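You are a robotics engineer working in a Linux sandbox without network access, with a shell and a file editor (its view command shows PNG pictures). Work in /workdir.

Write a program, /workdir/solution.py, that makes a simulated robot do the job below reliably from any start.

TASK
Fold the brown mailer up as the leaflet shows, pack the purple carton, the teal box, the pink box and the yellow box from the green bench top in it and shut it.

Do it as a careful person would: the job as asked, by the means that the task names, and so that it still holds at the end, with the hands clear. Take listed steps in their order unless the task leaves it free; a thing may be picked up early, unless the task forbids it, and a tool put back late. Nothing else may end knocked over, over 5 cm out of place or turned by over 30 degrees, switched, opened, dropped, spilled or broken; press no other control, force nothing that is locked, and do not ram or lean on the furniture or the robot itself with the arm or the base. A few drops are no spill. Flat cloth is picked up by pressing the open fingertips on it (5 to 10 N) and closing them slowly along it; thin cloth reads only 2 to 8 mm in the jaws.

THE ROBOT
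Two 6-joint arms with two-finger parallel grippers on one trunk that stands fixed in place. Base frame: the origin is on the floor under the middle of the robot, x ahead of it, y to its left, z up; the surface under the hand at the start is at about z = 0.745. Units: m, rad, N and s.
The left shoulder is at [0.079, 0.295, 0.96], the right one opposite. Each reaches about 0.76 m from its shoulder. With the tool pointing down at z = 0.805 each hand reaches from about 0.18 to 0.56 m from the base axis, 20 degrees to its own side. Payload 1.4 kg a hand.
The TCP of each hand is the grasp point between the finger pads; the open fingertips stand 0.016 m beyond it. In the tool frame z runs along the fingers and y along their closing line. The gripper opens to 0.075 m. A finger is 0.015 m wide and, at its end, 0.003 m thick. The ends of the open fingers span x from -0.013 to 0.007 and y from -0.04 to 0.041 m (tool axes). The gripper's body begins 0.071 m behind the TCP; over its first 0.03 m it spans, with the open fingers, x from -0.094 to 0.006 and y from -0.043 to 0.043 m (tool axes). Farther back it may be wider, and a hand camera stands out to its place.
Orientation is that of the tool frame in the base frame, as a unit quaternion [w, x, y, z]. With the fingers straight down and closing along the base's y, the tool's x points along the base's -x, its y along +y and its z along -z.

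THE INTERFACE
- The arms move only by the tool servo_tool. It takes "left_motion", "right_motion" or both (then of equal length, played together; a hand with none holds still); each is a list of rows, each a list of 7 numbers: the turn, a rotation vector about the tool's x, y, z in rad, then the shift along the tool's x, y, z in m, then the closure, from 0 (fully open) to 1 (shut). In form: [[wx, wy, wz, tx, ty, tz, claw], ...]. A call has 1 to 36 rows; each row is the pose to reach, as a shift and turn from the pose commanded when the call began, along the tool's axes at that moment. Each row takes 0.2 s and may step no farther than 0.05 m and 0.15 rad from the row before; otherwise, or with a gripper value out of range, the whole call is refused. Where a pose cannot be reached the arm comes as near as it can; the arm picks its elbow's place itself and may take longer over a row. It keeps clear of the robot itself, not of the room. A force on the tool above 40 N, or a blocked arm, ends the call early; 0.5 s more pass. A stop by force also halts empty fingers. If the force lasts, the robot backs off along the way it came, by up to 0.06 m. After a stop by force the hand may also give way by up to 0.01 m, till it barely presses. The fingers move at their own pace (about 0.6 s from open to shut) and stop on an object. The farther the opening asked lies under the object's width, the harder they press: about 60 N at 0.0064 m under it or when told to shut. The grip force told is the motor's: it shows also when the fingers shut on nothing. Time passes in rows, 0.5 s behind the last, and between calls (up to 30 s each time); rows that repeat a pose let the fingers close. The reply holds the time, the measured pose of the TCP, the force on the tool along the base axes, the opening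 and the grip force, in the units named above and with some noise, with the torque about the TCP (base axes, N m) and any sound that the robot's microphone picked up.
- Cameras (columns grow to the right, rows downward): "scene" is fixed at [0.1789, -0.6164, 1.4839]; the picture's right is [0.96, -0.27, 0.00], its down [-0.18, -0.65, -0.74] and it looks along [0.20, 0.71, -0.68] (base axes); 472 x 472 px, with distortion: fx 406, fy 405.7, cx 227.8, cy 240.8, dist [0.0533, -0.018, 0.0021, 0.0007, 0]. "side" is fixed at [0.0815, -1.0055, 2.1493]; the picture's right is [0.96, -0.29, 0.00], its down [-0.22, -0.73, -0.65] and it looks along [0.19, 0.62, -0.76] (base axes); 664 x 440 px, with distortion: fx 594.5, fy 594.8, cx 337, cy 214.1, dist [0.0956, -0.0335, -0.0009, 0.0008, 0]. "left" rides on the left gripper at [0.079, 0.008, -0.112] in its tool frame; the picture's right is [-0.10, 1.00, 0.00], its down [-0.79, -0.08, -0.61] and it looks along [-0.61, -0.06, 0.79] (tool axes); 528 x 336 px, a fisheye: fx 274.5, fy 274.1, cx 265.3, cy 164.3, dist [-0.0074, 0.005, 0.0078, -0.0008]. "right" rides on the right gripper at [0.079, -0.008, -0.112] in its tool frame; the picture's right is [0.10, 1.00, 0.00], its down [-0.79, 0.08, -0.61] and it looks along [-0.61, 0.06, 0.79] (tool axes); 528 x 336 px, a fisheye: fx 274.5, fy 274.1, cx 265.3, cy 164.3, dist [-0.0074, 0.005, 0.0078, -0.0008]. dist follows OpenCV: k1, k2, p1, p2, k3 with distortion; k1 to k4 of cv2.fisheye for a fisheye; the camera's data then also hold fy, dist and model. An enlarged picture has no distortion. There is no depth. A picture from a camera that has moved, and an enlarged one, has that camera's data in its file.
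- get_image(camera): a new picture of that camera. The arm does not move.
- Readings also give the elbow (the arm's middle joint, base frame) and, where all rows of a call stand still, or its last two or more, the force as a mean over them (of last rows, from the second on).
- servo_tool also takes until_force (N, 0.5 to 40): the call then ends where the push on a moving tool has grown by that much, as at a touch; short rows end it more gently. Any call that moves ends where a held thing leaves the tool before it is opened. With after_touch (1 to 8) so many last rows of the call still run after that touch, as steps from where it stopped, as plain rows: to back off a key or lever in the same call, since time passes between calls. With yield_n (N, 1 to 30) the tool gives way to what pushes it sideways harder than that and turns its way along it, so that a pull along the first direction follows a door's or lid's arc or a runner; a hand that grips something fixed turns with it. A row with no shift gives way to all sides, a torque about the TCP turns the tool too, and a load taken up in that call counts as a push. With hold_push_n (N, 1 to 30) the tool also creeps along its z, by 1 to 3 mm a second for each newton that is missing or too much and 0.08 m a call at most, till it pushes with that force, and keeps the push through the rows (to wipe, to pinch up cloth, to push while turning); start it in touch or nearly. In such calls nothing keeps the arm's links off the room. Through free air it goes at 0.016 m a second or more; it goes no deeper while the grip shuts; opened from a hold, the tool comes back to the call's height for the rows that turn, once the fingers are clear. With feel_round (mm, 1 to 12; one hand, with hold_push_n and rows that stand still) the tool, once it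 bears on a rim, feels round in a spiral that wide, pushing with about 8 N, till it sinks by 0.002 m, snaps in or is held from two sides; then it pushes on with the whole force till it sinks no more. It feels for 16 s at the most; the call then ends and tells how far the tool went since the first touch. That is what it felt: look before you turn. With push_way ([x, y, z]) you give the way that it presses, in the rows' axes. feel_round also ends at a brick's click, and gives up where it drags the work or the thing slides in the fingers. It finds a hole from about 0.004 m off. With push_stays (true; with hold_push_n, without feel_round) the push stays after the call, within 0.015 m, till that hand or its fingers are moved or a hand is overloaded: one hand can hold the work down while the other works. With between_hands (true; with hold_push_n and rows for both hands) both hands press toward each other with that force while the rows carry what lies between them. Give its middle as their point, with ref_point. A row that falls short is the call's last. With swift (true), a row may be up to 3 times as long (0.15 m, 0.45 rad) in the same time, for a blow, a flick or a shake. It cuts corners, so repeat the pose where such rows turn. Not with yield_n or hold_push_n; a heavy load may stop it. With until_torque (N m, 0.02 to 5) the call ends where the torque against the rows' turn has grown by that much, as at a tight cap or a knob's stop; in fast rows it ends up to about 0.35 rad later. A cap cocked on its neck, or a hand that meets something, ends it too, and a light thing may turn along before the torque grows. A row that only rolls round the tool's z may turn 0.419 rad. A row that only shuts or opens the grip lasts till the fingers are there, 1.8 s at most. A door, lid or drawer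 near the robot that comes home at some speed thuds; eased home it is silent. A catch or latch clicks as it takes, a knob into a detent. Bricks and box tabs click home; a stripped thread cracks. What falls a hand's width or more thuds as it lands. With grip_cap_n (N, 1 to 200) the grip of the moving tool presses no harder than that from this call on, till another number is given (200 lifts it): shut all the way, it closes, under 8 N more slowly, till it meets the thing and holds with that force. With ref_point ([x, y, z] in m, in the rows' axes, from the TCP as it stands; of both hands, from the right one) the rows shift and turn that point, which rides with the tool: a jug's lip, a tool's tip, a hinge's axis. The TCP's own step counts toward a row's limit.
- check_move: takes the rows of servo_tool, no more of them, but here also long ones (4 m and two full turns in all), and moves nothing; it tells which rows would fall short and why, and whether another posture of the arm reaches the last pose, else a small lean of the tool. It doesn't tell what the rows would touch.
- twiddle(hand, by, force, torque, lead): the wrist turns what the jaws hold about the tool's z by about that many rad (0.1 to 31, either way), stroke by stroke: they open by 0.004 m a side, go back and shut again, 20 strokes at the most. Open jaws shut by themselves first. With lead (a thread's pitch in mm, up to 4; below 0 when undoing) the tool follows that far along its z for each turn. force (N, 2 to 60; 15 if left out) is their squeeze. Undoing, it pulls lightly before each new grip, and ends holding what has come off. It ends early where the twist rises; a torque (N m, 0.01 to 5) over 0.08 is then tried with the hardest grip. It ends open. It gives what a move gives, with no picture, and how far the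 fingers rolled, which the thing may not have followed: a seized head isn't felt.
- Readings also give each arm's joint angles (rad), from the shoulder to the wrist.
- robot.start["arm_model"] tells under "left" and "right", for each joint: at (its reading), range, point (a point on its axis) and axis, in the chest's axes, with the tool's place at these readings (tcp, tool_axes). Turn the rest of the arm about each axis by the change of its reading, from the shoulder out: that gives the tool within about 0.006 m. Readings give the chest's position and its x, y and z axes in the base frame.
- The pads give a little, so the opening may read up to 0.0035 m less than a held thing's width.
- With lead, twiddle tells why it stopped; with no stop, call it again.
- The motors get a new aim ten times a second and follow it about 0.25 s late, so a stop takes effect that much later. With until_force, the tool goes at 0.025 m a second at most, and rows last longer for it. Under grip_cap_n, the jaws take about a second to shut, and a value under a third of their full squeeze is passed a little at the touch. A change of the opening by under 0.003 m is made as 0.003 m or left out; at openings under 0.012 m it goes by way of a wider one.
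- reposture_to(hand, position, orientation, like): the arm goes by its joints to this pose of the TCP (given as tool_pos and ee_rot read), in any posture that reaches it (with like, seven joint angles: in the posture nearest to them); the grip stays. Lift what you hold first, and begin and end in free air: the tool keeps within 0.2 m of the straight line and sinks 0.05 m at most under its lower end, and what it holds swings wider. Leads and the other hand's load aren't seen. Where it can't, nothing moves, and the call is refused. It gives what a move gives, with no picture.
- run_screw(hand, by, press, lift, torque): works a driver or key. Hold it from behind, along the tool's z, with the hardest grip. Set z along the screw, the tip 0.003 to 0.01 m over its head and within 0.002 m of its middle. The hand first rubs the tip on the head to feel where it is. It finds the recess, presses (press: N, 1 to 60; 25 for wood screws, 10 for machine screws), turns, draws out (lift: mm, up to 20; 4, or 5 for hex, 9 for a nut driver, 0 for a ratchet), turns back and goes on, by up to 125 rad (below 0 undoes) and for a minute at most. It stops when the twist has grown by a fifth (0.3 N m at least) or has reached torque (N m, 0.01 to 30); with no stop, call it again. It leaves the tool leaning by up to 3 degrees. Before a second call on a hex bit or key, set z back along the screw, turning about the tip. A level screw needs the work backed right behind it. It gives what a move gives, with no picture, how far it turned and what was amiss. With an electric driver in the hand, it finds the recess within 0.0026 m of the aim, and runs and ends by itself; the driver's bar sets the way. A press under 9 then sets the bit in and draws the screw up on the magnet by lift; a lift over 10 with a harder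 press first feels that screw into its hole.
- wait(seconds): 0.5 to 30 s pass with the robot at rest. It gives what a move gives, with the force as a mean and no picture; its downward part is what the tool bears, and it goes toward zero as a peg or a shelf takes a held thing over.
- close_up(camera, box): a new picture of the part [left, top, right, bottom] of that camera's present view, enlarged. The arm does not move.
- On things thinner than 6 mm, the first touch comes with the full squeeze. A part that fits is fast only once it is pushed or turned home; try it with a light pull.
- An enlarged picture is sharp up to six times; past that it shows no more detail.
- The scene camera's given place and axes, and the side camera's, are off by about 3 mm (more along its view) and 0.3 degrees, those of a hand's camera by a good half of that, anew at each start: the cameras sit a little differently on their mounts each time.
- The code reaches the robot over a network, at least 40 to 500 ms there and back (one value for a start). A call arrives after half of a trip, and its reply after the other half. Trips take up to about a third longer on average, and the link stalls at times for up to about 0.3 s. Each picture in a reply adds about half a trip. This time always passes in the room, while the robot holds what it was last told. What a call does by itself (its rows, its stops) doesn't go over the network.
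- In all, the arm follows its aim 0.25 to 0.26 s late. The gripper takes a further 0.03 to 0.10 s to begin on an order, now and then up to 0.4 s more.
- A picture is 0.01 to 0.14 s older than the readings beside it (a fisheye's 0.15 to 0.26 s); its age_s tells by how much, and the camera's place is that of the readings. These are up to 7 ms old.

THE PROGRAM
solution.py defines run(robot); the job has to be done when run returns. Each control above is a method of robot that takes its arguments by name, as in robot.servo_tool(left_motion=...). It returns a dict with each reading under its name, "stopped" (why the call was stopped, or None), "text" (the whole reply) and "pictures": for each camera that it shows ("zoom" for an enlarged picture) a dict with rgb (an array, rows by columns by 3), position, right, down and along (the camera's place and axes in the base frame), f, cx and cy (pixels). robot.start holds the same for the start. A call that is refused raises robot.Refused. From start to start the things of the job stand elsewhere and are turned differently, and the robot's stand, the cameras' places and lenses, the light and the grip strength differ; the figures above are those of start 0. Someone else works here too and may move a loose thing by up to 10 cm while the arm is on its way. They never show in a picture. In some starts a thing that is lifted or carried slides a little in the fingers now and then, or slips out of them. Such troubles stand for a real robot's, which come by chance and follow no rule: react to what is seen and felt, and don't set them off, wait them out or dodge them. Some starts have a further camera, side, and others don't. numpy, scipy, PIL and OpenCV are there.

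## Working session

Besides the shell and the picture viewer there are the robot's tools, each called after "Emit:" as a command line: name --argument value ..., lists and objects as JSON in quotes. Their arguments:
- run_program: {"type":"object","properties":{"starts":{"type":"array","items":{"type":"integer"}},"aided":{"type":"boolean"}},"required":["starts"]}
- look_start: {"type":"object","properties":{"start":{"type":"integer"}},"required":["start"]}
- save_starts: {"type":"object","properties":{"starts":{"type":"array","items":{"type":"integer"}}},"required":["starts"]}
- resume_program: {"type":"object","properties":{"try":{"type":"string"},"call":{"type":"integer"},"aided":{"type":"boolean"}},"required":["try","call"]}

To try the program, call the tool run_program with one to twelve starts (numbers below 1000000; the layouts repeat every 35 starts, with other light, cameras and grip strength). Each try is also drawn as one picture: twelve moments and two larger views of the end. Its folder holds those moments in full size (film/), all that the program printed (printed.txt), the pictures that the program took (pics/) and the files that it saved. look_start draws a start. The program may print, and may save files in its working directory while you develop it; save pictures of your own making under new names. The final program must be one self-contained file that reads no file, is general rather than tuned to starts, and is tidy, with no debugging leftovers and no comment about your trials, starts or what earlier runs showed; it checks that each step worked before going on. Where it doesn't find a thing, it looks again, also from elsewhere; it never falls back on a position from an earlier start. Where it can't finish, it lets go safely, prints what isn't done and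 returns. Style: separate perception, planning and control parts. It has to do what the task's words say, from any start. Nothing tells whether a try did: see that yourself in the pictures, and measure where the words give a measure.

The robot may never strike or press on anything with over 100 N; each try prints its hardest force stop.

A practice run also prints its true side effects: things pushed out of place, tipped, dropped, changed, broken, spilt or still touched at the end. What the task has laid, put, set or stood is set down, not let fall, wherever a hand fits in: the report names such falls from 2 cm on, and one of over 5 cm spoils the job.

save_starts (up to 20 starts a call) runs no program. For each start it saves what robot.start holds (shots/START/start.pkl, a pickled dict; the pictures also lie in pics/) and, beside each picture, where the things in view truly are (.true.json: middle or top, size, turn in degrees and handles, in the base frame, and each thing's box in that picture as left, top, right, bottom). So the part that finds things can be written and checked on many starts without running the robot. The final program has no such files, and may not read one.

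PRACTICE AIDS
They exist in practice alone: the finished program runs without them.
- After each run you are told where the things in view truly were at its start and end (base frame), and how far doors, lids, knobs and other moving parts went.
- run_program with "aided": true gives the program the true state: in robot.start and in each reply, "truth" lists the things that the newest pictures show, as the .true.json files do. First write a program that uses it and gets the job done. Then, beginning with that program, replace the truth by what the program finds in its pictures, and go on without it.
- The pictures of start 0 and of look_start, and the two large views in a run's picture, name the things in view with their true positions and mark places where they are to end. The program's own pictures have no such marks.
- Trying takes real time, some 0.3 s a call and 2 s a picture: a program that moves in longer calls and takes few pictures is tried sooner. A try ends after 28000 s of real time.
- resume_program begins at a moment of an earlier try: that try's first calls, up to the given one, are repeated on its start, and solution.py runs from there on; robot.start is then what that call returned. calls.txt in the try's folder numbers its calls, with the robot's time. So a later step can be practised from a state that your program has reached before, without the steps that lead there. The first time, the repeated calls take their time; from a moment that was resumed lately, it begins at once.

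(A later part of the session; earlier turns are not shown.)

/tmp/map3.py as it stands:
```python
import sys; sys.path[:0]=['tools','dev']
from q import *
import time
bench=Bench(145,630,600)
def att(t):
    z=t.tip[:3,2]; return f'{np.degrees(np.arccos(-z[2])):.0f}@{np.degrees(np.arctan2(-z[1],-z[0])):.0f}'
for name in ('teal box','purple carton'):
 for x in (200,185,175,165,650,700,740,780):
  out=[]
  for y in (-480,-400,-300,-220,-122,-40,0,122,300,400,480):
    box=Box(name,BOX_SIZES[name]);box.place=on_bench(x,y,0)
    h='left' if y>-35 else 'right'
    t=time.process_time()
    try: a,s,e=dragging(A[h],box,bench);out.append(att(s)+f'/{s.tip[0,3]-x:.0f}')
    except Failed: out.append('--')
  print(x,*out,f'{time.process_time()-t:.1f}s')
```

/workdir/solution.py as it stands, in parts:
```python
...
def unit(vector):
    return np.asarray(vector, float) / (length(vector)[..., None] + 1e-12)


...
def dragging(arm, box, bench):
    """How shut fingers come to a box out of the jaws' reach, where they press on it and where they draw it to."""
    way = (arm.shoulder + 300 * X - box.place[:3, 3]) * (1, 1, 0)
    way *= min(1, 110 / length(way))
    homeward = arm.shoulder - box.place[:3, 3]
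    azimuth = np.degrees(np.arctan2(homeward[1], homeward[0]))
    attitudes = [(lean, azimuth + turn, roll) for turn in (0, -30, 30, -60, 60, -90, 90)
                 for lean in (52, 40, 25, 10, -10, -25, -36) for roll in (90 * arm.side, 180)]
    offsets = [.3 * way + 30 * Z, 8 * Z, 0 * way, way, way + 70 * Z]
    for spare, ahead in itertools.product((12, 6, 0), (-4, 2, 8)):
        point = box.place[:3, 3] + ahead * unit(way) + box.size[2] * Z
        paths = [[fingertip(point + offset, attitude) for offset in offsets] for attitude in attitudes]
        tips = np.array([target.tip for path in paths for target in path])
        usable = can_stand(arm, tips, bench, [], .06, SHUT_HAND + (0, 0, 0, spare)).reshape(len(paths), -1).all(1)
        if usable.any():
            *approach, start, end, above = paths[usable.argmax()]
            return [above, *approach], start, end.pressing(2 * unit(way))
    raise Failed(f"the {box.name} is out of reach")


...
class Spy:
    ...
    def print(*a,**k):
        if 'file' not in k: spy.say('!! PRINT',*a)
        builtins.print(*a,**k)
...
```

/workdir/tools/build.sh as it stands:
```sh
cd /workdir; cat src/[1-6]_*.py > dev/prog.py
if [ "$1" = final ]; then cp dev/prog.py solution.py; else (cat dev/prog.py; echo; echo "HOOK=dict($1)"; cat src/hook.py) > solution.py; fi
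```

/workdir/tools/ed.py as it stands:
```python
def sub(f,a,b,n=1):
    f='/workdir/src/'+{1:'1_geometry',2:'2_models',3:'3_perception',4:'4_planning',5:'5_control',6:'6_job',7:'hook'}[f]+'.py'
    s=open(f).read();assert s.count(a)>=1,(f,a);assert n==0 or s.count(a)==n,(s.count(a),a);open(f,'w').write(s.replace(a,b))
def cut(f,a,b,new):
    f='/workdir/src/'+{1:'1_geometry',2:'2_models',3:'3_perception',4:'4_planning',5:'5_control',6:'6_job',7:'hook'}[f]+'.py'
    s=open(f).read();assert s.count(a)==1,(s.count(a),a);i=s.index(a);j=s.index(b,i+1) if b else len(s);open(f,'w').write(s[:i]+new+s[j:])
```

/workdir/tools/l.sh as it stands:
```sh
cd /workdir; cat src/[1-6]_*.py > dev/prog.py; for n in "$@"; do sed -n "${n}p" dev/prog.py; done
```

View /tmp/m.png

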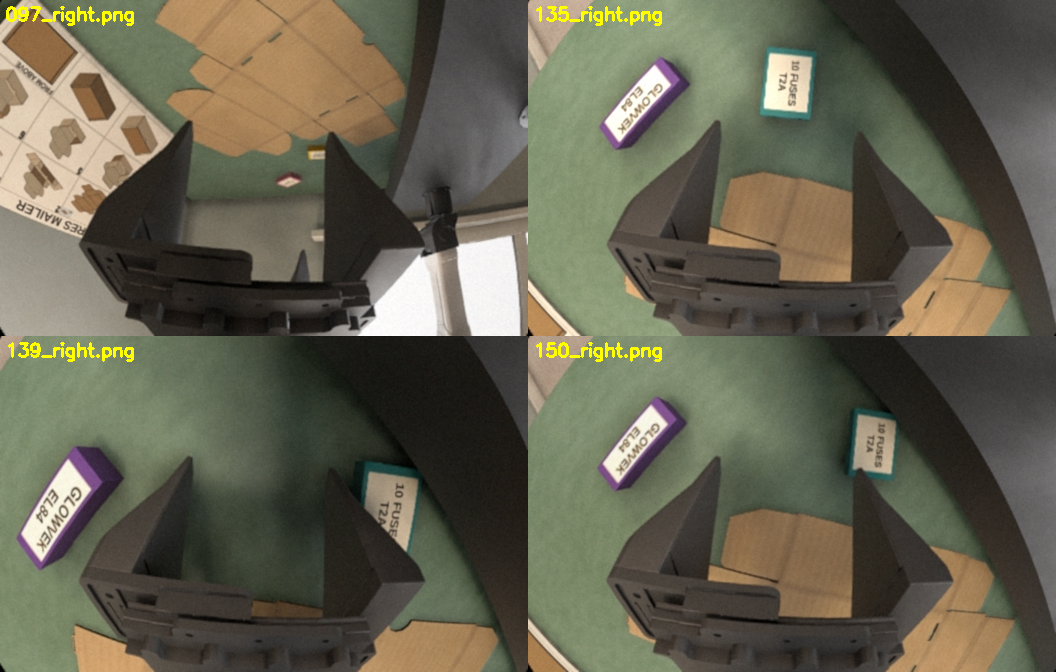

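```bash
cd /workdir; python3 - <<'EOF'
import sys; sys.path.insert(0,'tools')
from ed import *
sub(4,'''    for spare, ahead in itertools.product((12, 6, 0), (-4, 2, 8)):
''','''    # A tall box rolls over when it is pressed near its leading edge, so such points come last.
    steady = 1 / np.abs(2 * unit(way) @ box.place[:3, :2] / box.size[:2]).max() - .6 * box.size[2]
    for spare, ahead in sorted(itertools.product((12, 6, 0), (-4, 2, 8)), key=lambda choice: choice[1] > steady):
''')
EOF
sh tools/l.sh; python3 /tmp/map3.py | tail -8; sh tools/build.sh final; python3 -m pyflakes solution.py 2>&1 | head; diff solution_088.py solution.py
```

```text
200 25@-22/-3 25@-36/-3 25@0/-4 25@30/-4 25@22/-3 25@32/-2 25@-35/-2 25@-22/-3 25@0/-4 25@36/-3 25@-8/-3 0.0s
185 36@-25/1 36@-9/2 36@0/2 36@33/2 36@25/1 25@4/-2 25@-7/-2 36@-25/1 36@0/2 36@9/2 36@-5/1 0.1s
175 52@33/1 25@-11/7 25@0/8 36@35/7 36@-3/-3 36@6/-2 36@-9/-2 36@3/-3 25@0/8 25@11/7 36@-3/-3 0.2s
165 52@30/6 36@-14/7 36@0/8 36@7/7 -- -- -- -- 36@0/8 36@14/7 52@-30/6 0.3s
650 52@163/3 52@170/4 52@-180/4 52@-172/4 52@-163/3 52@-156/3 52@153/3 52@163/3 52@-180/4 52@-170/4 52@-163/3 0.0s
700 52@164/4 52@171/4 52@-180/4 52@-173/4 52@-164/4 52@-158/3 52@155/3 52@164/4 52@-180/4 52@-171/4 52@-164/4 0.0s
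740 52@165/4 52@172/4 52@-180/4 52@-173/4 52@-165/4 52@-159/3 -- 52@165/4 52@-180/4 52@-172/4 52@-165/4 0.0s
780 -- 52@172/4 52@-180/4 52@-174/4 -- -- -- -- 52@-180/4 52@-172/4 -- 0.3s
python3.13: No module named pyflakes
822,824c822,826
< # Balls around the open hand: x, y, z from the fingertips, and the radius.
< HAND_HULL = np.array([(0, 38, 0, 6), (0, -38, 0, 6), (0, 50, -82, 14), (0, -50, -82, 14), (-85, 35, -94, 14),
<                       (-85, -35, -94, 14), (89, 0, -126, 18), (-44, 0, -160, 42), (-44, 0, -200, 48)], float)
---
> # Balls around the hand: x, y, z from the fingertips, and the radius.
> WRIST = [(-85, 35, -94, 14), (-85, -35, -94, 14), (89, 0, -126, 18), (-44, 0, -160, 42), (-44, 0, -200, 48)]
> OPEN_HAND = np.array([(0, 38, 0, 6), (0, -38, 0, 6), (0, 50, -82, 14), (0, -50, -82, 14), *WRIST], float)
> SHUT_HAND = np.array([(0, 0, 0, 8), (-4, 0, -30, 12), (-6, 0, -55, 14), (-8, 35, -88, 14), (-8, -35, -88, 14),
>                       (50, 0, -128, 10), *WRIST], float)
846,847c848,849
< def hull_centres(tips):
<     return tips[:, None, :3, 3] + HAND_HULL[:, :3] @ tips[:, :3, :3].swapaxes(1, 2)
---
> def hull_centres(tips, hull):
>     return tips[:, None, :3, 3] + hull[:, :3] @ tips[:, :3, :3].swapaxes(1, 2)
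854c856
< def can_stand(arm, tips, bench, others, margin):
---
> def can_stand(arm, tips, bench, others, margin, hull=OPEN_HAND):
856,857c858,859
<     centres, radii = hull_centres(tips), HAND_HULL[:, 3]
<     clear = (trunk_gaps(centres) > radii) & (trunk_gaps(hull_centres(arm.as_read(tips))) > radii - 10)
---
>     centres, radii = hull_centres(tips, hull), hull[:, 3]
>     clear = (trunk_gaps(centres) > radii) & (trunk_gaps(hull_centres(arm.as_read(tips), hull)) > radii - 10)
915c917
<     """The stroke of shut fingers that press on a box out of the jaws' reach and draw it to a handier place."""
---
>     """How shut fingers come to a box out of the jaws' reach, where they press on it and where they draw it to."""
919,925c921,934
<     for turn, lean, roll in itertools.product((0, -30, 30, -60, 60, -90, 90), (52, 40, 25, 10, -10, -25),
<                                               (90 * arm.side, 180)):
<         attitude = (lean, np.degrees(np.arctan2(homeward[1], homeward[0])) + turn, roll)
<         start = fingertip(box.place[:3, 3] - 4 * unit(way) + box.size[2] * Z, attitude)
<         tips = np.array([shift(*offset) @ start.tip for offset in (45 * Z, 0 * way, way, way + 70 * Z)])
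<         if can_stand(arm, tips, bench, [], .06).all():
<             return start, start.shifted(*way).pressing(2 * unit(way))
---
>     azimuth = np.degrees(np.arctan2(homeward[1], homeward[0]))
>     attitudes = [(lean, azimuth + turn, roll) for turn in (0, -30, 30, -60, 60, -90, 90)
>                  for lean in (52, 40, 25, 10, -10, -25, -36) for roll in (90 * arm.side, 180)]
>     offsets = [.3 * way + 30 * Z, 8 * Z, 0 * way, way, way + 70 * Z]
>     # A tall box rolls over when it is pressed near its leading edge, so such points come last.
>     steady = 1 / np.abs(2 * unit(way) @ box.place[:3, :2] / box.size[:2]).max() - .6 * box.size[2]
>     for spare, ahead in sorted(itertools.product((12, 6, 0), (-4, 2, 8)), key=lambda choice: choice[1] > steady):
>         point = box.place[:3, 3] + ahead * unit(way) + box.size[2] * Z
>         paths = [[fingertip(point + offset, attitude) for offset in offsets] for attitude in attitudes]
>         tips = np.array([target.tip for path in paths for target in path])
>         usable = can_stand(arm, tips, bench, [], .06, SHUT_HAND + (0, 0, 0, spare)).reshape(len(paths), -1).all(1)
>         if usable.any():
>             *approach, start, end, above = paths[usable.argmax()]
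>             return [above, *approach], start, end.pressing(2 * unit(way))
1637,1638c1646,1648
<         start, end = dragging(self.hands[hand].arm, box, self.bench)
<         self.travel(hand, start.shifted(z=45))
---
>         approach, start, end = dragging(self.hands[hand].arm, box, self.bench)
>         self.travel(hand, approach[0])
>         self.rig.move(**{hand: approach}, speed=80)
1640c1650
<         self.rig.move(**{hand: [start.shifted(z=8), start, start.pressing(-weight * Z)]}, speed=50, hold=1)
---
>         self.rig.move(**{hand: [start, start.pressing(-weight * Z)]}, speed=50, hold=1)
```

```bash
cd /workdir; grep -n "WRIST" solution.py; python3 -c "import solution; print('imports')"
```

```text
823:WRIST = [(-85, 35, -94, 14), (-85, -35, -94, 14), (89, 0, -126, 18), (-44, 0, -160, 42), (-44, 0, -200, 48)]
824:OPEN_HAND = np.array([(0, 38, 0, 6), (0, -38, 0, 6), (0, 50, -82, 14), (0, -50, -82, 14), *WRIST], float)
826:                      (50, 0, -128, 10), *WRIST], float)
imports
```

Emit:
run_program --starts '[159,154,147,166,165,161,167,140,150,151,145,149]'

```text
start 159: the program ran to its end; ended at 1245 s after 584 calls; force stops 0; side effects: none; picture: runs/090_start159/film.png
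truly, at the start (base frame, m): brown mailer middle [0.434, -0.046, 0.746], turned -60.0 degrees; purple carton middle [0.734, -0.324, 0.759], turned -156.0 degrees; brown mailer inside top [0.438, -0.044, 0.748], turned -60.0 degrees; teal box middle [0.646, -0.239, 0.753], turned -98.0 degrees; pink box middle [0.555, 0.272, 0.753], turned -33.0 degrees; yellow box middle [0.373, 0.295, 0.753], turned 22.0 degrees; brown mailer left inner wall middle [0.332, 0.133, 0.746], turned to 0.0 degrees (shut 90.0, open 0.0); brown mailer left wall top middle [0.35, 0.102, 0.746], turned to 0.0 degrees (shut 90.0, open 0.0); brown mailer left outer wall middle [0.368, 0.069, 0.746], turned to -0.0 degrees (shut 90.0, open 0.0); brown mailer left front ear middle [0.294, 0.014, 0.746], turned to -0.0 degrees (shut 90.0, open 0.0); brown mailer left back ear middle [0.453, 0.105, 0.746], turned to 0.0 degrees (shut 90.0, open 0.0); brown mailer front wall middle [0.354, -0.092, 0.746], turned to 0.0 degrees (shut 90.0, open 0.0); brown mailer left lid wing middle [0.539, 0.143, 0.746], turned to 0.0 degrees (shut 90.0, open 0.0); brown mailer back wall middle [0.515, 0.001, 0.746], turned to -0.0 degrees (shut 90.0, open 0.0); brown mailer lid middle [0.594, 0.046, 0.746], turned to -0.0 degrees (shut 90.0, open 0.0); brown mailer right front ear middle [0.415, -0.197, 0.746], turned to -0.0 degrees (shut 90.0, open 0.0)
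truly, at the end (base frame, m): brown mailer middle [0.413, 0.001, 0.746], turned -90.0 degrees; purple carton middle [0.453, 0.002, 0.762], turned 176.0 degrees; brown mailer inside top [0.417, 0.001, 0.748], turned -90.0 degrees; teal box middle [0.396, 0.001, 0.756], turned -91.0 degrees; pink box middle [0.394, 0.043, 0.756], turned -92.0 degrees; yellow box middle [0.398, -0.044, 0.756], turned 85.0 degrees; brown mailer right wall top middle [0.412, -0.094, 0.815], turned to 77.3 degrees (shut 90.0, open 0.0); brown mailer left wall top middle [0.413, 0.096, 0.815], turned to 87.5 degrees (shut 90.0, open 0.0); brown mailer right front ear middle [0.379, -0.094, 0.78], turned to 89.6 degrees (shut 90.0, open 0.0); brown mailer right outer wall middle [0.412, -0.098, 0.781], turned to 89.7 degrees (shut 90.0, open 0.0); brown mailer right lid wing middle [0.413, -0.081, 0.787], turned to 103.1 degrees (shut 90.0, open 0.0); brown mailer right inner wall middle [0.412, -0.091, 0.783], turned to 102.0 degrees (shut 90.0, open 0.0); brown mailer left front ear middle [0.38, 0.096, 0.78], turned to 89.6 degrees (shut 90.0, open 0.0); brown mailer left outer wall middle [0.413, 0.099, 0.781], turned to 89.6 degrees (shut 90.0, open 0.0); brown mailer left inner wall middle [0.413, 0.092, 0.781], turned to 91.9 degrees (shut 90.0, open 0.0); brown mailer left lid wing middle [0.414, 0.082, 0.788], turned to 103.2 degrees (shut 90.0, open 0.0)
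truly, parts that move: brown mailer left inner wall turns from 90 (shut) to 0 (open) degrees: 0 at the start, 0 to 110.1 on the way, 91.9 at the end; brown mailer left wall top turns from 90 (shut) to 0 (open) degrees: 0 at the start, 0 to 99.4 on the way, 87.5 at the end; brown mailer left outer wall turns from 90 (shut) to 0 (open) degrees: -0 at the start, -0 to 90.4 on the way, 89.6 at the end; brown mailer left front ear turns from 90 (shut) to 0 (open) degrees: -0 at the start, -5.9 to 161.5 on the way, 89.6 at the end; brown mailer left back ear turns from 90 (shut) to 0 (open) degrees: 0 at the start, -3.1 to 147.2 on the way, 89.5 at the end; brown mailer front wall turns from 90 (shut) to 0 (open) degrees: 0 at the start, 0 to 137.8 on the way, 89.2 at the end; brown mailer left lid wing turns from 90 (shut) to 0 (open) degrees: 0 at the start, -1.3 to 172 on the way, 103.2 at the end; brown mailer back wall turns from 90 (shut) to 0 (open) degrees: -0 at the start, -1.1 to 137.8 on the way, 91.1 at the end
The mailer is folded, packed and shut.

start 154: the program ran to its end; ended at 1160 s after 609 calls; force stops 1, the hardest at 40 N; side effects: none; picture: runs/090_start154/film.png
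truly, at the start (base frame, m): brown mailer middle [0.421, -0.035, 0.746], turned -95.0 degrees; purple carton middle [0.645, -0.241, 0.759], turned -104.0 degrees; brown mailer inside top [0.425, -0.035, 0.748], turned -95.0 degrees; teal box middle [0.679, -0.337, 0.753], turned 113.0 degrees; pink box middle [0.689, 0.142, 0.753], turned -81.0 degrees; yellow box middle [0.687, 0.26, 0.753], turned 175.0 degrees; brown mailer right inner wall middle [0.404, -0.241, 0.746], turned to 0.0 degrees (shut 90.0, open 0.0); brown mailer right wall top middle [0.407, -0.204, 0.746], turned to 0.0 degrees (shut 90.0, open 0.0); brown mailer left inner wall middle [0.438, 0.171, 0.746], turned to 0.0 degrees (shut 90.0, open 0.0); brown mailer right outer wall middle [0.41, -0.167, 0.746], turned to -0.0 degrees (shut 90.0, open 0.0); brown mailer left wall top middle [0.435, 0.134, 0.746], turned to 0.0 degrees (shut 90.0, open 0.0); brown mailer right front ear middle [0.32, -0.149, 0.746], turned to -0.0 degrees (shut 90.0, open 0.0)
truly, at the end (base frame, m): brown mailer middle [0.415, 0.002, 0.746], turned -90.0 degrees; purple carton middle [0.456, 0.003, 0.762], turned 178.0 degrees; brown mailer inside top [0.419, 0.002, 0.748], turned -90.0 degrees; teal box middle [0.394, 0.005, 0.756], turned 88.0 degrees; pink box middle [0.395, 0.048, 0.756], turned -92.0 degrees; yellow box middle [0.398, -0.037, 0.756], turned -93.0 degrees; brown mailer right wall top middle [0.415, -0.093, 0.815], turned to 79.0 degrees (shut 90.0, open 0.0); brown mailer left wall top middle [0.414, 0.097, 0.815], turned to 87.7 degrees (shut 90.0, open 0.0); brown mailer right front ear middle [0.382, -0.093, 0.779], turned to 89.5 degrees (shut 90.0, open 0.0); brown mailer left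 front ear middle [0.381, 0.097, 0.779], turned to 89.5 degrees (shut 90.0, open 0.0); brown mailer right outer wall middle [0.415, -0.097, 0.781], turned to 89.7 degrees (shut 90.0, open 0.0); brown mailer right lid wing middle [0.416, -0.079, 0.787], turned to 103.1 degrees (shut 90.0, open 0.0); brown mailer right inner wall middle [0.415, -0.09, 0.782], turned to 100.2 degrees (shut 90.0, open 0.0); brown mailer left outer wall middle [0.414, 0.1, 0.781], turned to 89.6 degrees (shut 90.0, open 0.0); brown mailer left inner wall middle [0.414, 0.093, 0.781], turned to 91.6 degrees (shut 90.0, open 0.0); brown mailer left lid wing middle [0.415, 0.083, 0.788], turned to 103.2 degrees (shut 90.0, open 0.0)
truly, parts that move: brown mailer right inner wall turns from 90 (shut) to 0 (open) degrees: 0 at the start, 0 to 108.3 on the way, 100.2 at the end; brown mailer right wall top turns from 90 (shut) to 0 (open) degrees: 0 at the start, 0 to 81.4 on the way, 79 at the end; brown mailer left inner wall turns from 90 (shut) to 0 (open) degrees: 0 at the start, -0.1 to 106.9 on the way, 91.6 at the end; brown mailer right outer wall turns from 90 (shut) to 0 (open) degrees: -0 at the start, -0 to 92.1 on the way, 89.7 at the end; brown mailer left wall top turns from 90 (shut) to 0 (open) degrees: 0 at the start, 0 to 99.2 on the way, 87.7 at the end; brown mailer right front ear turns from 90 (shut) to 0 (open) degrees: -0 at the start, -3.6 to 164.1 on the way, 89.5 at the end; brown mailer left front ear turns from 90 (shut) to 0 (open) degrees: -0 at the start, -3.6 to 160.2 on the way, 89.5 at the end; brown mailer left outer wall turns from 90 (shut) to 0 (open) degrees: -0 at the start, -0 to 90.3 on the way, 89.6 at the end
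Trying again: the yellow box is not in the jaws.
Trying again: stopped in row 4 (left hand): the force on the tool passed its limit at 40 N (the readings are from after the stop); the commanded pose is now the measured one.
The mailer is folded, packed and shut.

start 147: the program ran to its end; ended at 1241 s after 612 calls; force stops 0; side effects: none; picture: runs/090_start147/film.png
truly, at the start (base frame, m): brown mailer middle [0.436, 0.059, 0.746], turned -104.0 degrees; purple carton middle [0.679, -0.209, 0.759], turned -124.0 degrees; brown mailer inside top [0.439, 0.058, 0.748], turned -104.0 degrees; teal box middle [0.552, -0.23, 0.753], turned -134.0 degrees; pink box middle [0.373, 0.38, 0.753], turned 81.0 degrees; yellow box middle [0.361, 0.295, 0.753], turned 167.0 degrees; brown mailer right front ear middle [0.317, -0.037, 0.746], turned to -0.0 degrees (shut 90.0, open 0.0); brown mailer left front ear middle [0.376, 0.199, 0.746], turned to -0.0 degrees (shut 90.0, open 0.0); brown mailer right wall top middle [0.394, -0.106, 0.746], turned to 0.0 degrees (shut 90.0, open 0.0); brown mailer right outer wall middle [0.403, -0.07, 0.746], turned to -0.0 degrees (shut 90.0, open 0.0); brown mailer right inner wall middle [0.385, -0.142, 0.746], turned to 0.0 degrees (shut 90.0, open 0.0); brown mailer left inner wall middle [0.486, 0.259, 0.746], turned to 0.0 degrees (shut 90.0, open 0.0); brown mailer left wall top middle [0.477, 0.223, 0.746], turned to 0.0 degrees (shut 90.0, open 0.0); brown mailer left outer wall middle [0.468, 0.187, 0.746], turned to -0.0 degrees (shut 90.0, open 0.0); brown mailer front wall middle [0.346, 0.081, 0.746], turned to 0.0 degrees (shut 90.0, open 0.0); brown mailer right back ear middle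 [0.495, -0.081, 0.746], turned to 0.0 degrees (shut 90.0, open 0.0)
truly, at the end (base frame, m): brown mailer middle [0.414, 0.008, 0.746], turned -91.0 degrees; purple carton middle [0.457, 0.009, 0.762], turned 179.0 degrees; brown mailer inside top [0.418, 0.008, 0.748], turned -91.0 degrees; teal box middle [0.399, 0.005, 0.756], turned -91.0 degrees; pink box middle [0.401, 0.049, 0.756], turned 89.0 degrees; yellow box middle [0.398, -0.037, 0.756], turned -93.0 degrees; brown mailer right wall top middle [0.413, -0.088, 0.815], turned to 80.4 degrees (shut 90.0, open 0.0); brown mailer left wall top middle [0.416, 0.103, 0.815], turned to 82.4 degrees (shut 90.0, open 0.0); brown mailer right front ear middle [0.38, -0.087, 0.78], turned to 89.5 degrees (shut 90.0, open 0.0); brown mailer left front ear middle [0.383, 0.103, 0.78], turned to 89.5 degrees (shut 90.0, open 0.0); brown mailer right outer wall middle [0.413, -0.091, 0.781], turned to 89.7 degrees (shut 90.0, open 0.0); brown mailer right lid wing middle [0.414, -0.074, 0.787], turned to 103.1 degrees (shut 90.0, open 0.0); brown mailer right inner wall middle [0.413, -0.084, 0.782], turned to 98.9 degrees (shut 90.0, open 0.0); brown mailer left outer wall middle [0.416, 0.106, 0.781], turned to 89.6 degrees (shut 90.0, open 0.0); brown mailer left inner wall middle [0.416, 0.099, 0.782], turned to 97.0 degrees (shut 90.0, open 0.0); brown mailer left lid wing middle [0.417, 0.089, 0.788], turned to 103.2 degrees (shut 90.0, open 0.0)
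truly, parts that move: brown mailer right front ear turns from 90 (shut) to 0 (open) degrees: -0 at the start, -6.4 to 164.1 on the way, 89.5 at the end; brown mailer left front ear turns from 90 (shut) to 0 (open) degrees: -0 at the start, -6.4 to 163 on the way, 89.5 at the end; brown mailer right wall top turns from 90 (shut) to 0 (open) degrees: 0 at the start, 0 to 83.7 on the way, 80.4 at the end; brown mailer right outer wall turns from 90 (shut) to 0 (open) degrees: -0 at the start, -0 to 91.2 on the way, 89.7 at the end; brown mailer right inner wall turns from 90 (shut) to 0 (open) degrees: 0 at the start, 0 to 110.6 on the way, 98.9 at the end; brown mailer left inner wall turns from 90 (shut) to 0 (open) degrees: 0 at the start, 0 to 106.8 on the way, 97 at the end; brown mailer left wall top turns from 90 (shut) to 0 (open) degrees: 0 at the start, 0 to 99.2 on the way, 82.4 at the end; brown mailer left outer wall turns from 90 (shut) to 0 (open) degrees: -0 at the start, -0 to 90.3 on the way, 89.6 at the end
Trying again: the yellow box is not in the jaws.
The mailer is folded, packed and shut.

start 166: the program ran to its end; ended at 967 s after 565 calls; force stops 1, the hardest at 40 N; side effects: none; picture: runs/090_start166/film.png
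truly, at the start (base frame, m): brown mailer middle [0.321, 0.026, 0.746], turned -58.0 degrees; purple carton middle [0.321, -0.258, 0.759], turned -90.0 degrees; brown mailer inside top [0.324, 0.028, 0.748], turned -58.0 degrees; teal box middle [0.219, -0.186, 0.753], turned -47.0 degrees; pink box middle [0.43, 0.397, 0.753], turned -53.0 degrees; yellow box middle [0.326, 0.257, 0.753], turned -95.0 degrees; brown mailer left back ear middle [0.335, 0.178, 0.746], turned to 0.0 degrees (shut 90.0, open 0.0); brown mailer left lid wing middle [0.418, 0.219, 0.746], turned to 0.0 degrees (shut 90.0, open 0.0); brown mailer front wall middle [0.242, -0.023, 0.746], turned to 0.0 degrees (shut 90.0, open 0.0); brown mailer left outer wall middle [0.251, 0.139, 0.746], turned to -0.0 degrees (shut 90.0, open 0.0); brown mailer left wall top middle [0.231, 0.17, 0.746], turned to 0.0 degrees (shut 90.0, open 0.0); brown mailer back wall middle [0.4, 0.076, 0.746], turned to -0.0 degrees (shut 90.0, open 0.0); brown mailer right front ear middle [0.307, -0.125, 0.746], turned to -0.0 degrees (shut 90.0, open 0.0); brown mailer left inner wall middle [0.212, 0.202, 0.746], turned to 0.0 degrees (shut 90.0, open 0.0); brown mailer lid middle [0.478, 0.124, 0.746], turned to -0.0 degrees (shut 90.0, open 0.0); brown mailer right outer wall middle [0.391, -0.086, 0.746], turned to -0.0 degrees (shut 90.0, open 0.0)
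truly, at the end (base frame, m): brown mailer middle [0.412, -0.002, 0.746], turned -89.0 degrees; purple carton middle [0.455, -0.002, 0.762], turned -179.0 degrees; brown mailer inside top [0.416, -0.002, 0.748], turned -89.0 degrees; teal box middle [0.393, -0.002, 0.756], turned -89.0 degrees; pink box middle [0.397, 0.041, 0.756], turned -89.0 degrees; yellow box middle [0.398, -0.044, 0.756], turned -89.0 degrees; brown mailer right wall top middle [0.414, -0.097, 0.815], turned to 76.4 degrees (shut 90.0, open 0.0); brown mailer left wall top middle [0.41, 0.093, 0.815], turned to 85.1 degrees (shut 90.0, open 0.0); brown mailer right front ear middle [0.381, -0.098, 0.78], turned to 89.5 degrees (shut 90.0, open 0.0); brown mailer right outer wall middle [0.414, -0.101, 0.781], turned to 89.7 degrees (shut 90.0, open 0.0); brown mailer right lid wing middle [0.415, -0.083, 0.787], turned to 103.1 degrees (shut 90.0, open 0.0); brown mailer right inner wall middle [0.414, -0.094, 0.783], turned to 102.8 degrees (shut 90.0, open 0.0); brown mailer left front ear middle [0.377, 0.092, 0.78], turned to 89.5 degrees (shut 90.0, open 0.0); brown mailer left outer wall middle [0.41, 0.096, 0.781], turned to 89.6 degrees (shut 90.0, open 0.0); brown mailer left inner wall middle [0.41, 0.089, 0.782], turned to 94.2 degrees (shut 90.0, open 0.0); brown mailer left lid wing middle [0.412, 0.079, 0.788], turned to 103.2 degrees (shut 90.0, open 0.0)
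truly, parts that move: brown mailer left back ear turns from 90 (shut) to 0 (open) degrees: 0 at the start, -3.1 to 145.1 on the way, 89.5 at the end; brown mailer left lid wing turns from 90 (shut) to 0 (open) degrees: 0 at the start, -1.4 to 172 on the way, 103.2 at the end; brown mailer front wall turns from 90 (shut) to 0 (open) degrees: 0 at the start, 0 to 137.1 on the way, 89.2 at the end; brown mailer left outer wall turns from 90 (shut) to 0 (open) degrees: -0 at the start, -0 to 90.4 on the way, 89.6 at the end; brown mailer left wall top turns from 90 (shut) to 0 (open) degrees: 0 at the start, 0 to 99.1 on the way, 85.1 at the end; brown mailer back wall turns from 90 (shut) to 0 (open) degrees: -0 at the start, -1.2 to 137.8 on the way, 91.1 at the end; brown mailer right front ear turns from 90 (shut) to 0 (open) degrees: -0 at the start, -4.7 to 157.5 on the way, 89.5 at the end; brown mailer left inner wall turns from 90 (shut) to 0 (open) degrees: 0 at the start, -0.1 to 110.5 on the way, 94.2 at the end
The mailer is folded, packed and shut.

start 165: the program ran to its end; ended at 981 s after 571 calls; force stops 0; side effects: none; picture: runs/090_start165/film.png
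truly, at the start (base frame, m): brown mailer middle [0.355, 0.2, 0.746], turned -163.0 degrees; purple carton middle [0.537, -0.166, 0.759], turned -20.0 degrees; brown mailer inside top [0.356, 0.196, 0.748], turned -163.0 degrees; teal box middle [0.204, -0.155, 0.753], turned 143.0 degrees; pink box middle [0.234, 0.367, 0.753], turned -16.0 degrees; yellow box middle [0.338, 0.476, 0.753], turned 75.0 degrees; brown mailer right lid wing middle [0.301, -0.01, 0.746], turned to 0.0 degrees (shut 90.0, open 0.0); brown mailer right back ear middle [0.266, 0.077, 0.746], turned to 0.0 degrees (shut 90.0, open 0.0); brown mailer front wall middle [0.328, 0.288, 0.746], turned to 0.0 degrees (shut 90.0, open 0.0); brown mailer lid middle [0.409, 0.023, 0.746], turned to -0.0 degrees (shut 90.0, open 0.0); brown mailer back wall middle [0.382, 0.11, 0.746], turned to -0.0 degrees (shut 90.0, open 0.0); brown mailer right outer wall middle [0.228, 0.161, 0.746], turned to -0.0 degrees (shut 90.0, open 0.0); brown mailer right wall top middle [0.192, 0.15, 0.746], turned to -0.0 degrees (shut 90.0, open 0.0); brown mailer right inner wall middle [0.157, 0.139, 0.746], turned to -0.0 degrees (shut 90.0, open 0.0); brown mailer left front ear middle [0.444, 0.323, 0.746], turned to -0.0 degrees (shut 90.0, open 0.0); brown mailer right front ear middle [0.212, 0.252, 0.746], turned to -0.0 degrees (shut 90.0, open 0.0)
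truly, at the end (base frame, m): brown mailer middle [0.399, 0.012, 0.746], turned -90.0 degrees; purple carton middle [0.439, 0.01, 0.762], turned 176.0 degrees; brown mailer inside top [0.403, 0.012, 0.748], turned -90.0 degrees; teal box middle [0.384, 0.011, 0.756], turned 90.0 degrees; pink box middle [0.385, 0.054, 0.756], turned -88.0 degrees; yellow box middle [0.381, -0.031, 0.756], turned 86.0 degrees; brown mailer right wall top middle [0.399, -0.083, 0.815], turned to 78.4 degrees (shut 90.0, open 0.0); brown mailer left wall top middle [0.398, 0.107, 0.815], turned to 81.5 degrees (shut 90.0, open 0.0); brown mailer right front ear middle [0.366, -0.083, 0.779], turned to 89.5 degrees (shut 90.0, open 0.0); brown mailer left front ear middle [0.365, 0.107, 0.779], turned to 89.5 degrees (shut 90.0, open 0.0); brown mailer right outer wall middle [0.399, -0.087, 0.781], turned to 89.7 degrees (shut 90.0, open 0.0); brown mailer right inner wall middle [0.399, -0.08, 0.782], turned to 100.8 degrees (shut 90.0, open 0.0); brown mailer right lid wing middle [0.4, -0.069, 0.787], turned to 103.1 degrees (shut 90.0, open 0.0); brown mailer left outer wall middle [0.398, 0.11, 0.781], turned to 89.7 degrees (shut 90.0, open 0.0); brown mailer left inner wall middle [0.398, 0.103, 0.782], turned to 97.9 degrees (shut 90.0, open 0.0); brown mailer left lid wing middle [0.4, 0.093, 0.788], turned to 103.2 degrees (shut 90.0, open 0.0)
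truly, parts that move: brown mailer right lid wing turns from 90 (shut) to 0 (open) degrees: 0 at the start, -1.4 to 172 on the way, 103.1 at the end; brown mailer right back ear turns from 90 (shut) to 0 (open) degrees: 0 at the start, -1.1 to 151 on the way, 89.5 at the end; brown mailer front wall turns from 90 (shut) to 0 (open) degrees: 0 at the start, 0 to 138.5 on the way, 89.3 at the end; brown mailer lid turns from 90 (shut) to 0 (open) degrees: -0 at the start, -3.9 to 91.2 on the way, 91.2 at the end; brown mailer back wall turns from 90 (shut) to 0 (open) degrees: -0 at the start, -0.4 to 137.1 on the way, 91.1 at the end; brown mailer right outer wall turns from 90 (shut) to 0 (open) degrees: -0 at the start, -0 to 91.5 on the way, 89.7 at the end; brown mailer right wall top turns from 90 (shut) to 0 (open) degrees: -0 at the start, -0 to 85.1 on the way, 78.4 at the end; brown mailer right inner wall turns from 90 (shut) to 0 (open) degrees: -0 at the start, -0 to 106 on the way, 100.8 at the end
The mailer is folded, packed and shut.

start 161: the program ran to its end; ended at 1028 s after 579 calls; force stops 0; side effects: none; picture: runs/090_start161/film.png
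truly, at the start (base frame, m): brown mailer middle [0.319, -0.107, 0.746], turned -91.0 degrees; purple carton middle [0.205, -0.401, 0.759], turned -131.0 degrees; brown mailer inside top [0.323, -0.108, 0.748], turned -91.0 degrees; teal box middle [0.469, -0.407, 0.753], turned -118.0 degrees; pink box middle [0.418, 0.184, 0.753], turned -13.0 degrees; yellow box middle [0.531, 0.131, 0.753], turned 114.0 degrees; brown mailer right inner wall middle [0.315, -0.314, 0.746], turned to 0.0 degrees (shut 90.0, open 0.0); brown mailer left wall top middle [0.323, 0.062, 0.746], turned to 0.0 degrees (shut 90.0, open 0.0); brown mailer left outer wall middle [0.322, 0.025, 0.746], turned to -0.0 degrees (shut 90.0, open 0.0); brown mailer left front ear middle [0.23, 0.016, 0.746], turned to -0.0 degrees (shut 90.0, open 0.0); brown mailer right wall top middle [0.316, -0.277, 0.746], turned to 0.0 degrees (shut 90.0, open 0.0); brown mailer left inner wall middle [0.323, 0.099, 0.746], turned to 0.0 degrees (shut 90.0, open 0.0); brown mailer right outer wall middle [0.317, -0.24, 0.746], turned to -0.0 degrees (shut 90.0, open 0.0); brown mailer right back ear middle [0.409, -0.231, 0.746], turned to 0.0 degrees (shut 90.0, open 0.0); brown mailer left back ear middle [0.413, 0.012, 0.746], turned to 0.0 degrees (shut 90.0, open 0.0); brown mailer right front ear middle [0.225, -0.227, 0.746], turned to -0.0 degrees (shut 90.0, open 0.0)
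truly, at the end (base frame, m): brown mailer middle [0.398, 0.005, 0.746], turned -89.0 degrees; purple carton middle [0.441, 0.009, 0.762], turned -179.0 degrees; brown mailer inside top [0.402, 0.005, 0.748], turned -89.0 degrees; teal box middle [0.377, 0.006, 0.756], turned -91.0 degrees; pink box middle [0.381, 0.048, 0.756], turned 90.0 degrees; yellow box middle [0.385, -0.037, 0.756], turned 87.0 degrees; brown mailer right wall top middle [0.4, -0.091, 0.815], turned to 79.2 degrees (shut 90.0, open 0.0); brown mailer left wall top middle [0.397, 0.1, 0.815], turned to 87.0 degrees (shut 90.0, open 0.0); brown mailer right front ear middle [0.367, -0.091, 0.78], turned to 89.5 degrees (shut 90.0, open 0.0); brown mailer right outer wall middle [0.4, -0.094, 0.781], turned to 89.7 degrees (shut 90.0, open 0.0); brown mailer right lid wing middle [0.401, -0.077, 0.787], turned to 103.1 degrees (shut 90.0, open 0.0); brown mailer right inner wall middle [0.4, -0.087, 0.782], turned to 100.1 degrees (shut 90.0, open 0.0); brown mailer left front ear middle [0.364, 0.099, 0.78], turned to 89.5 degrees (shut 90.0, open 0.0); brown mailer left outer wall middle [0.397, 0.103, 0.781], turned to 89.6 degrees (shut 90.0, open 0.0); brown mailer left inner wall middle [0.397, 0.096, 0.781], turned to 92.4 degrees (shut 90.0, open 0.0); brown mailer left lid wing middle [0.398, 0.086, 0.788], turned to 103.2 degrees (shut 90.0, open 0.0)
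truly, parts that move: brown mailer right inner wall turns from 90 (shut) to 0 (open) degrees: 0 at the start, -0.1 to 112.2 on the way, 100.1 at the end; brown mailer left wall top turns from 90 (shut) to 0 (open) degrees: 0 at the start, 0 to 99.1 on the way, 87 at the end; brown mailer left outer wall turns from 90 (shut) to 0 (open) degrees: -0 at the start, -0 to 90.3 on the way, 89.6 at the end; brown mailer left front ear turns from 90 (shut) to 0 (open) degrees: -0 at the start, -8.9 to 156.8 on the way, 89.5 at the end; brown mailer right wall top turns from 90 (shut) to 0 (open) degrees: 0 at the start, 0 to 88.9 on the way, 79.2 at the end; brown mailer left inner wall turns from 90 (shut) to 0 (open) degrees: 0 at the start, 0 to 110.2 on the way, 92.4 at the end; brown mailer right outer wall turns from 90 (shut) to 0 (open) degrees: -0 at the start, -0 to 91.6 on the way, 89.7 at the end; brown mailer right back ear turns from 90 (shut) to 0 (open) degrees: 0 at the start, -1 to 154.6 on the way, 89.5 at the end
The mailer is folded, packed and shut.

start 167: the program ran to its end; ended at 965 s after 569 calls; force stops 0; side effects: none; picture: runs/090_start167/film.png
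truly, at the start (base frame, m): brown mailer middle [0.297, 0.01, 0.746], turned -70.0 degrees; purple carton middle [0.51, -0.165, 0.759], turned 92.0 degrees; brown mailer inside top [0.301, 0.012, 0.748], turned -70.0 degrees; teal box middle [0.217, -0.268, 0.753], turned 176.0 degrees; pink box middle [0.465, 0.276, 0.753], turned -124.0 degrees; yellow box middle [0.206, 0.331, 0.753], turned -4.0 degrees; brown mailer right outer wall middle [0.343, -0.114, 0.746], turned to -0.0 degrees (shut 90.0, open 0.0); brown mailer right wall top middle [0.356, -0.149, 0.746], turned to 0.0 degrees (shut 90.0, open 0.0); brown mailer right front ear middle [0.253, -0.136, 0.746], turned to -0.0 degrees (shut 90.0, open 0.0); brown mailer right inner wall middle [0.369, -0.183, 0.746], turned to 0.0 degrees (shut 90.0, open 0.0); brown mailer right back ear middle [0.425, -0.072, 0.746], turned to 0.0 degrees (shut 90.0, open 0.0); brown mailer left back ear middle [0.341, 0.156, 0.746], turned to 0.0 degrees (shut 90.0, open 0.0); brown mailer front wall middle [0.21, -0.022, 0.746], turned to 0.0 degrees (shut 90.0, open 0.0); brown mailer left lid wing middle [0.431, 0.18, 0.746], turned to 0.0 degrees (shut 90.0, open 0.0); brown mailer left wall top middle [0.238, 0.169, 0.746], turned to 0.0 degrees (shut 90.0, open 0.0); brown mailer left outer wall middle [0.251, 0.134, 0.746], turned to -0.0 degrees (shut 90.0, open 0.0)
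truly, at the end (base frame, m): brown mailer middle [0.409, -0.003, 0.746], turned -88.0 degrees; purple carton middle [0.451, 0.002, 0.762], turned 2.0 degrees; brown mailer inside top [0.413, -0.003, 0.748], turned -88.0 degrees; teal box middle [0.386, -0.002, 0.756], turned 93.0 degrees; pink box middle [0.391, 0.042, 0.756], turned -86.0 degrees; yellow box middle [0.393, -0.045, 0.756], turned -91.0 degrees; brown mailer right wall top middle [0.412, -0.098, 0.815], turned to 79.2 degrees (shut 90.0, open 0.0); brown mailer left wall top middle [0.405, 0.092, 0.815], turned to 84.0 degrees (shut 90.0, open 0.0); brown mailer right front ear middle [0.379, -0.099, 0.78], turned to 89.5 degrees (shut 90.0, open 0.0); brown mailer right outer wall middle [0.412, -0.101, 0.781], turned to 89.7 degrees (shut 90.0, open 0.0); brown mailer right lid wing middle [0.412, -0.084, 0.787], turned to 103.1 degrees (shut 90.0, open 0.0); brown mailer right inner wall middle [0.412, -0.094, 0.782], turned to 100.1 degrees (shut 90.0, open 0.0); brown mailer left front ear middle [0.372, 0.091, 0.78], turned to 89.5 degrees (shut 90.0, open 0.0); brown mailer left outer wall middle [0.405, 0.096, 0.781], turned to 89.6 degrees (shut 90.0, open 0.0); brown mailer left inner wall middle [0.405, 0.088, 0.782], turned to 95.4 degrees (shut 90.0, open 0.0); brown mailer left lid wing middle [0.407, 0.078, 0.788], turned to 103.2 degrees (shut 90.0, open 0.0)
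truly, parts that move: brown mailer right outer wall turns from 90 (shut) to 0 (open) degrees: -0 at the start, -0 to 91.2 on the way, 89.7 at the end; brown mailer right wall top turns from 90 (shut) to 0 (open) degrees: 0 at the start, 0 to 83.2 on the way, 79.2 at the end; brown mailer right front ear turns from 90 (shut) to 0 (open) degrees: -0 at the start, -6.6 to 162.7 on the way, 89.5 at the end; brown mailer right inner wall turns from 90 (shut) to 0 (open) degrees: 0 at the start, -0.1 to 112.2 on the way, 100.1 at the end; brown mailer right back ear turns from 90 (shut) to 0 (open) degrees: 0 at the start, -1.1 to 150 on the way, 89.5 at the end; brown mailer left back ear turns from 90 (shut) to 0 (open) degrees: 0 at the start, -2.1 to 146.7 on the way, 89.5 at the end; brown mailer front wall turns from 90 (shut) to 0 (open) degrees: 0 at the start, 0 to 138.1 on the way, 89.2 at the end; brown mailer left lid wing turns from 90 (shut) to 0 (open) degrees: 0 at the start, -0.8 to 172 on the way, 103.2 at the end
Trying again: the pink box is not in the jaws.
The mailer is folded, packed and shut.

start 140: the program ran to its end; ended at 1074 s after 592 calls; force stops 0; side effects: none; picture: runs/090_start140/film.png
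truly, at the start (base frame, m): brown mailer middle [0.436, 0.137, 0.746], turned 158.0 degrees; purple carton middle [0.554, -0.167, 0.759], turned 34.0 degrees; brown mailer inside top [0.435, 0.133, 0.748], turned 158.0 degrees; teal box middle [0.269, -0.225, 0.753], turned 92.0 degrees; pink box middle [0.279, 0.354, 0.753], turned -42.0 degrees; yellow box middle [0.543, 0.309, 0.753], turned 91.0 degrees; brown mailer right outer wall middle [0.314, 0.187, 0.746], turned to -0.0 degrees (shut 90.0, open 0.0); brown mailer right lid wing middle [0.262, 0.008, 0.746], turned to 0.0 degrees (shut 90.0, open 0.0); brown mailer right wall top middle [0.279, 0.201, 0.746], turned to 0.0 degrees (shut 90.0, open 0.0); brown mailer right front ear middle [0.359, 0.268, 0.746], turned to -0.0 degrees (shut 90.0, open 0.0); brown mailer right inner wall middle [0.245, 0.215, 0.746], turned to 0.0 degrees (shut 90.0, open 0.0); brown mailer tuck flap middle [0.333, -0.115, 0.746], turned to -0.0 degrees (shut 90.0, open 0.0); brown mailer lid middle [0.366, -0.034, 0.746], turned to -0.0 degrees (shut 90.0, open 0.0); brown mailer right back ear middle [0.289, 0.098, 0.746], turned to 0.0 degrees (shut 90.0, open 0.0); brown mailer front wall middle [0.471, 0.223, 0.746], turned to 0.0 degrees (shut 90.0, open 0.0); brown mailer back wall middle [0.401, 0.051, 0.746], turned to -0.0 degrees (shut 90.0, open 0.0)
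truly, at the end (base frame, m): brown mailer middle [0.402, 0.012, 0.746], turned -91.0 degrees; purple carton middle [0.443, 0.002, 0.762], turned -3.0 degrees; brown mailer inside top [0.406, 0.012, 0.748], turned -91.0 degrees; teal box middle [0.387, 0.012, 0.756], turned -90.0 degrees; pink box middle [0.388, 0.055, 0.756], turned -90.0 degrees; yellow box middle [0.39, -0.031, 0.756], turned 85.0 degrees; brown mailer right wall top middle [0.4, -0.083, 0.815], turned to 80.2 degrees (shut 90.0, open 0.0); brown mailer left wall top middle [0.404, 0.108, 0.815], turned to 83.3 degrees (shut 90.0, open 0.0); brown mailer right front ear middle [0.367, -0.082, 0.78], turned to 89.5 degrees (shut 90.0, open 0.0); brown mailer right outer wall middle [0.4, -0.086, 0.781], turned to 89.7 degrees (shut 90.0, open 0.0); brown mailer right lid wing middle [0.401, -0.069, 0.787], turned to 103.1 degrees (shut 90.0, open 0.0); brown mailer right inner wall middle [0.4, -0.079, 0.782], turned to 99.1 degrees (shut 90.0, open 0.0); brown mailer left front ear middle [0.371, 0.108, 0.78], turned to 89.5 degrees (shut 90.0, open 0.0); brown mailer left outer wall middle [0.405, 0.111, 0.781], turned to 89.6 degrees (shut 90.0, open 0.0); brown mailer left inner wall middle [0.404, 0.104, 0.782], turned to 96.0 degrees (shut 90.0, open 0.0); brown mailer left lid wing middle [0.405, 0.094, 0.788], turned to 103.2 degrees (shut 90.0, open 0.0)
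truly, parts that move: brown mailer right outer wall turns from 90 (shut) to 0 (open) degrees: -0 at the start, -0 to 91.7 on the way, 89.7 at the end; brown mailer right lid wing turns from 90 (shut) to 0 (open) degrees: 0 at the start, -0.3 to 172 on the way, 103.1 at the end; brown mailer right wall top turns from 90 (shut) to 0 (open) degrees: 0 at the start, 0 to 82.4 on the way, 80.2 at the end; brown mailer right front ear turns from 90 (shut) to 0 (open) degrees: -0 at the start, -6.2 to 158.8 on the way, 89.5 at the end; brown mailer right inner wall turns from 90 (shut) to 0 (open) degrees: 0 at the start, 0 to 111.7 on the way, 99.1 at the end; brown mailer tuck flap turns from 90 (shut) to 0 (open) degrees: -0 at the start, -1.4 to 114.7 on the way, 88.4 at the end; brown mailer lid turns from 90 (shut) to 0 (open) degrees: -0 at the start, -3.1 to 91.2 on the way, 91.2 at the end; brown mailer right back ear turns from 90 (shut) to 0 (open) degrees: 0 at the start, -1.1 to 155.2 on the way, 89.5 at the end
The mailer is folded, packed and shut.

start 150: the program ran to its end; ended at 1022 s after 565 calls; force stops 1, the hardest at 40 N; side effects: none; picture: runs/090_start150/film.png
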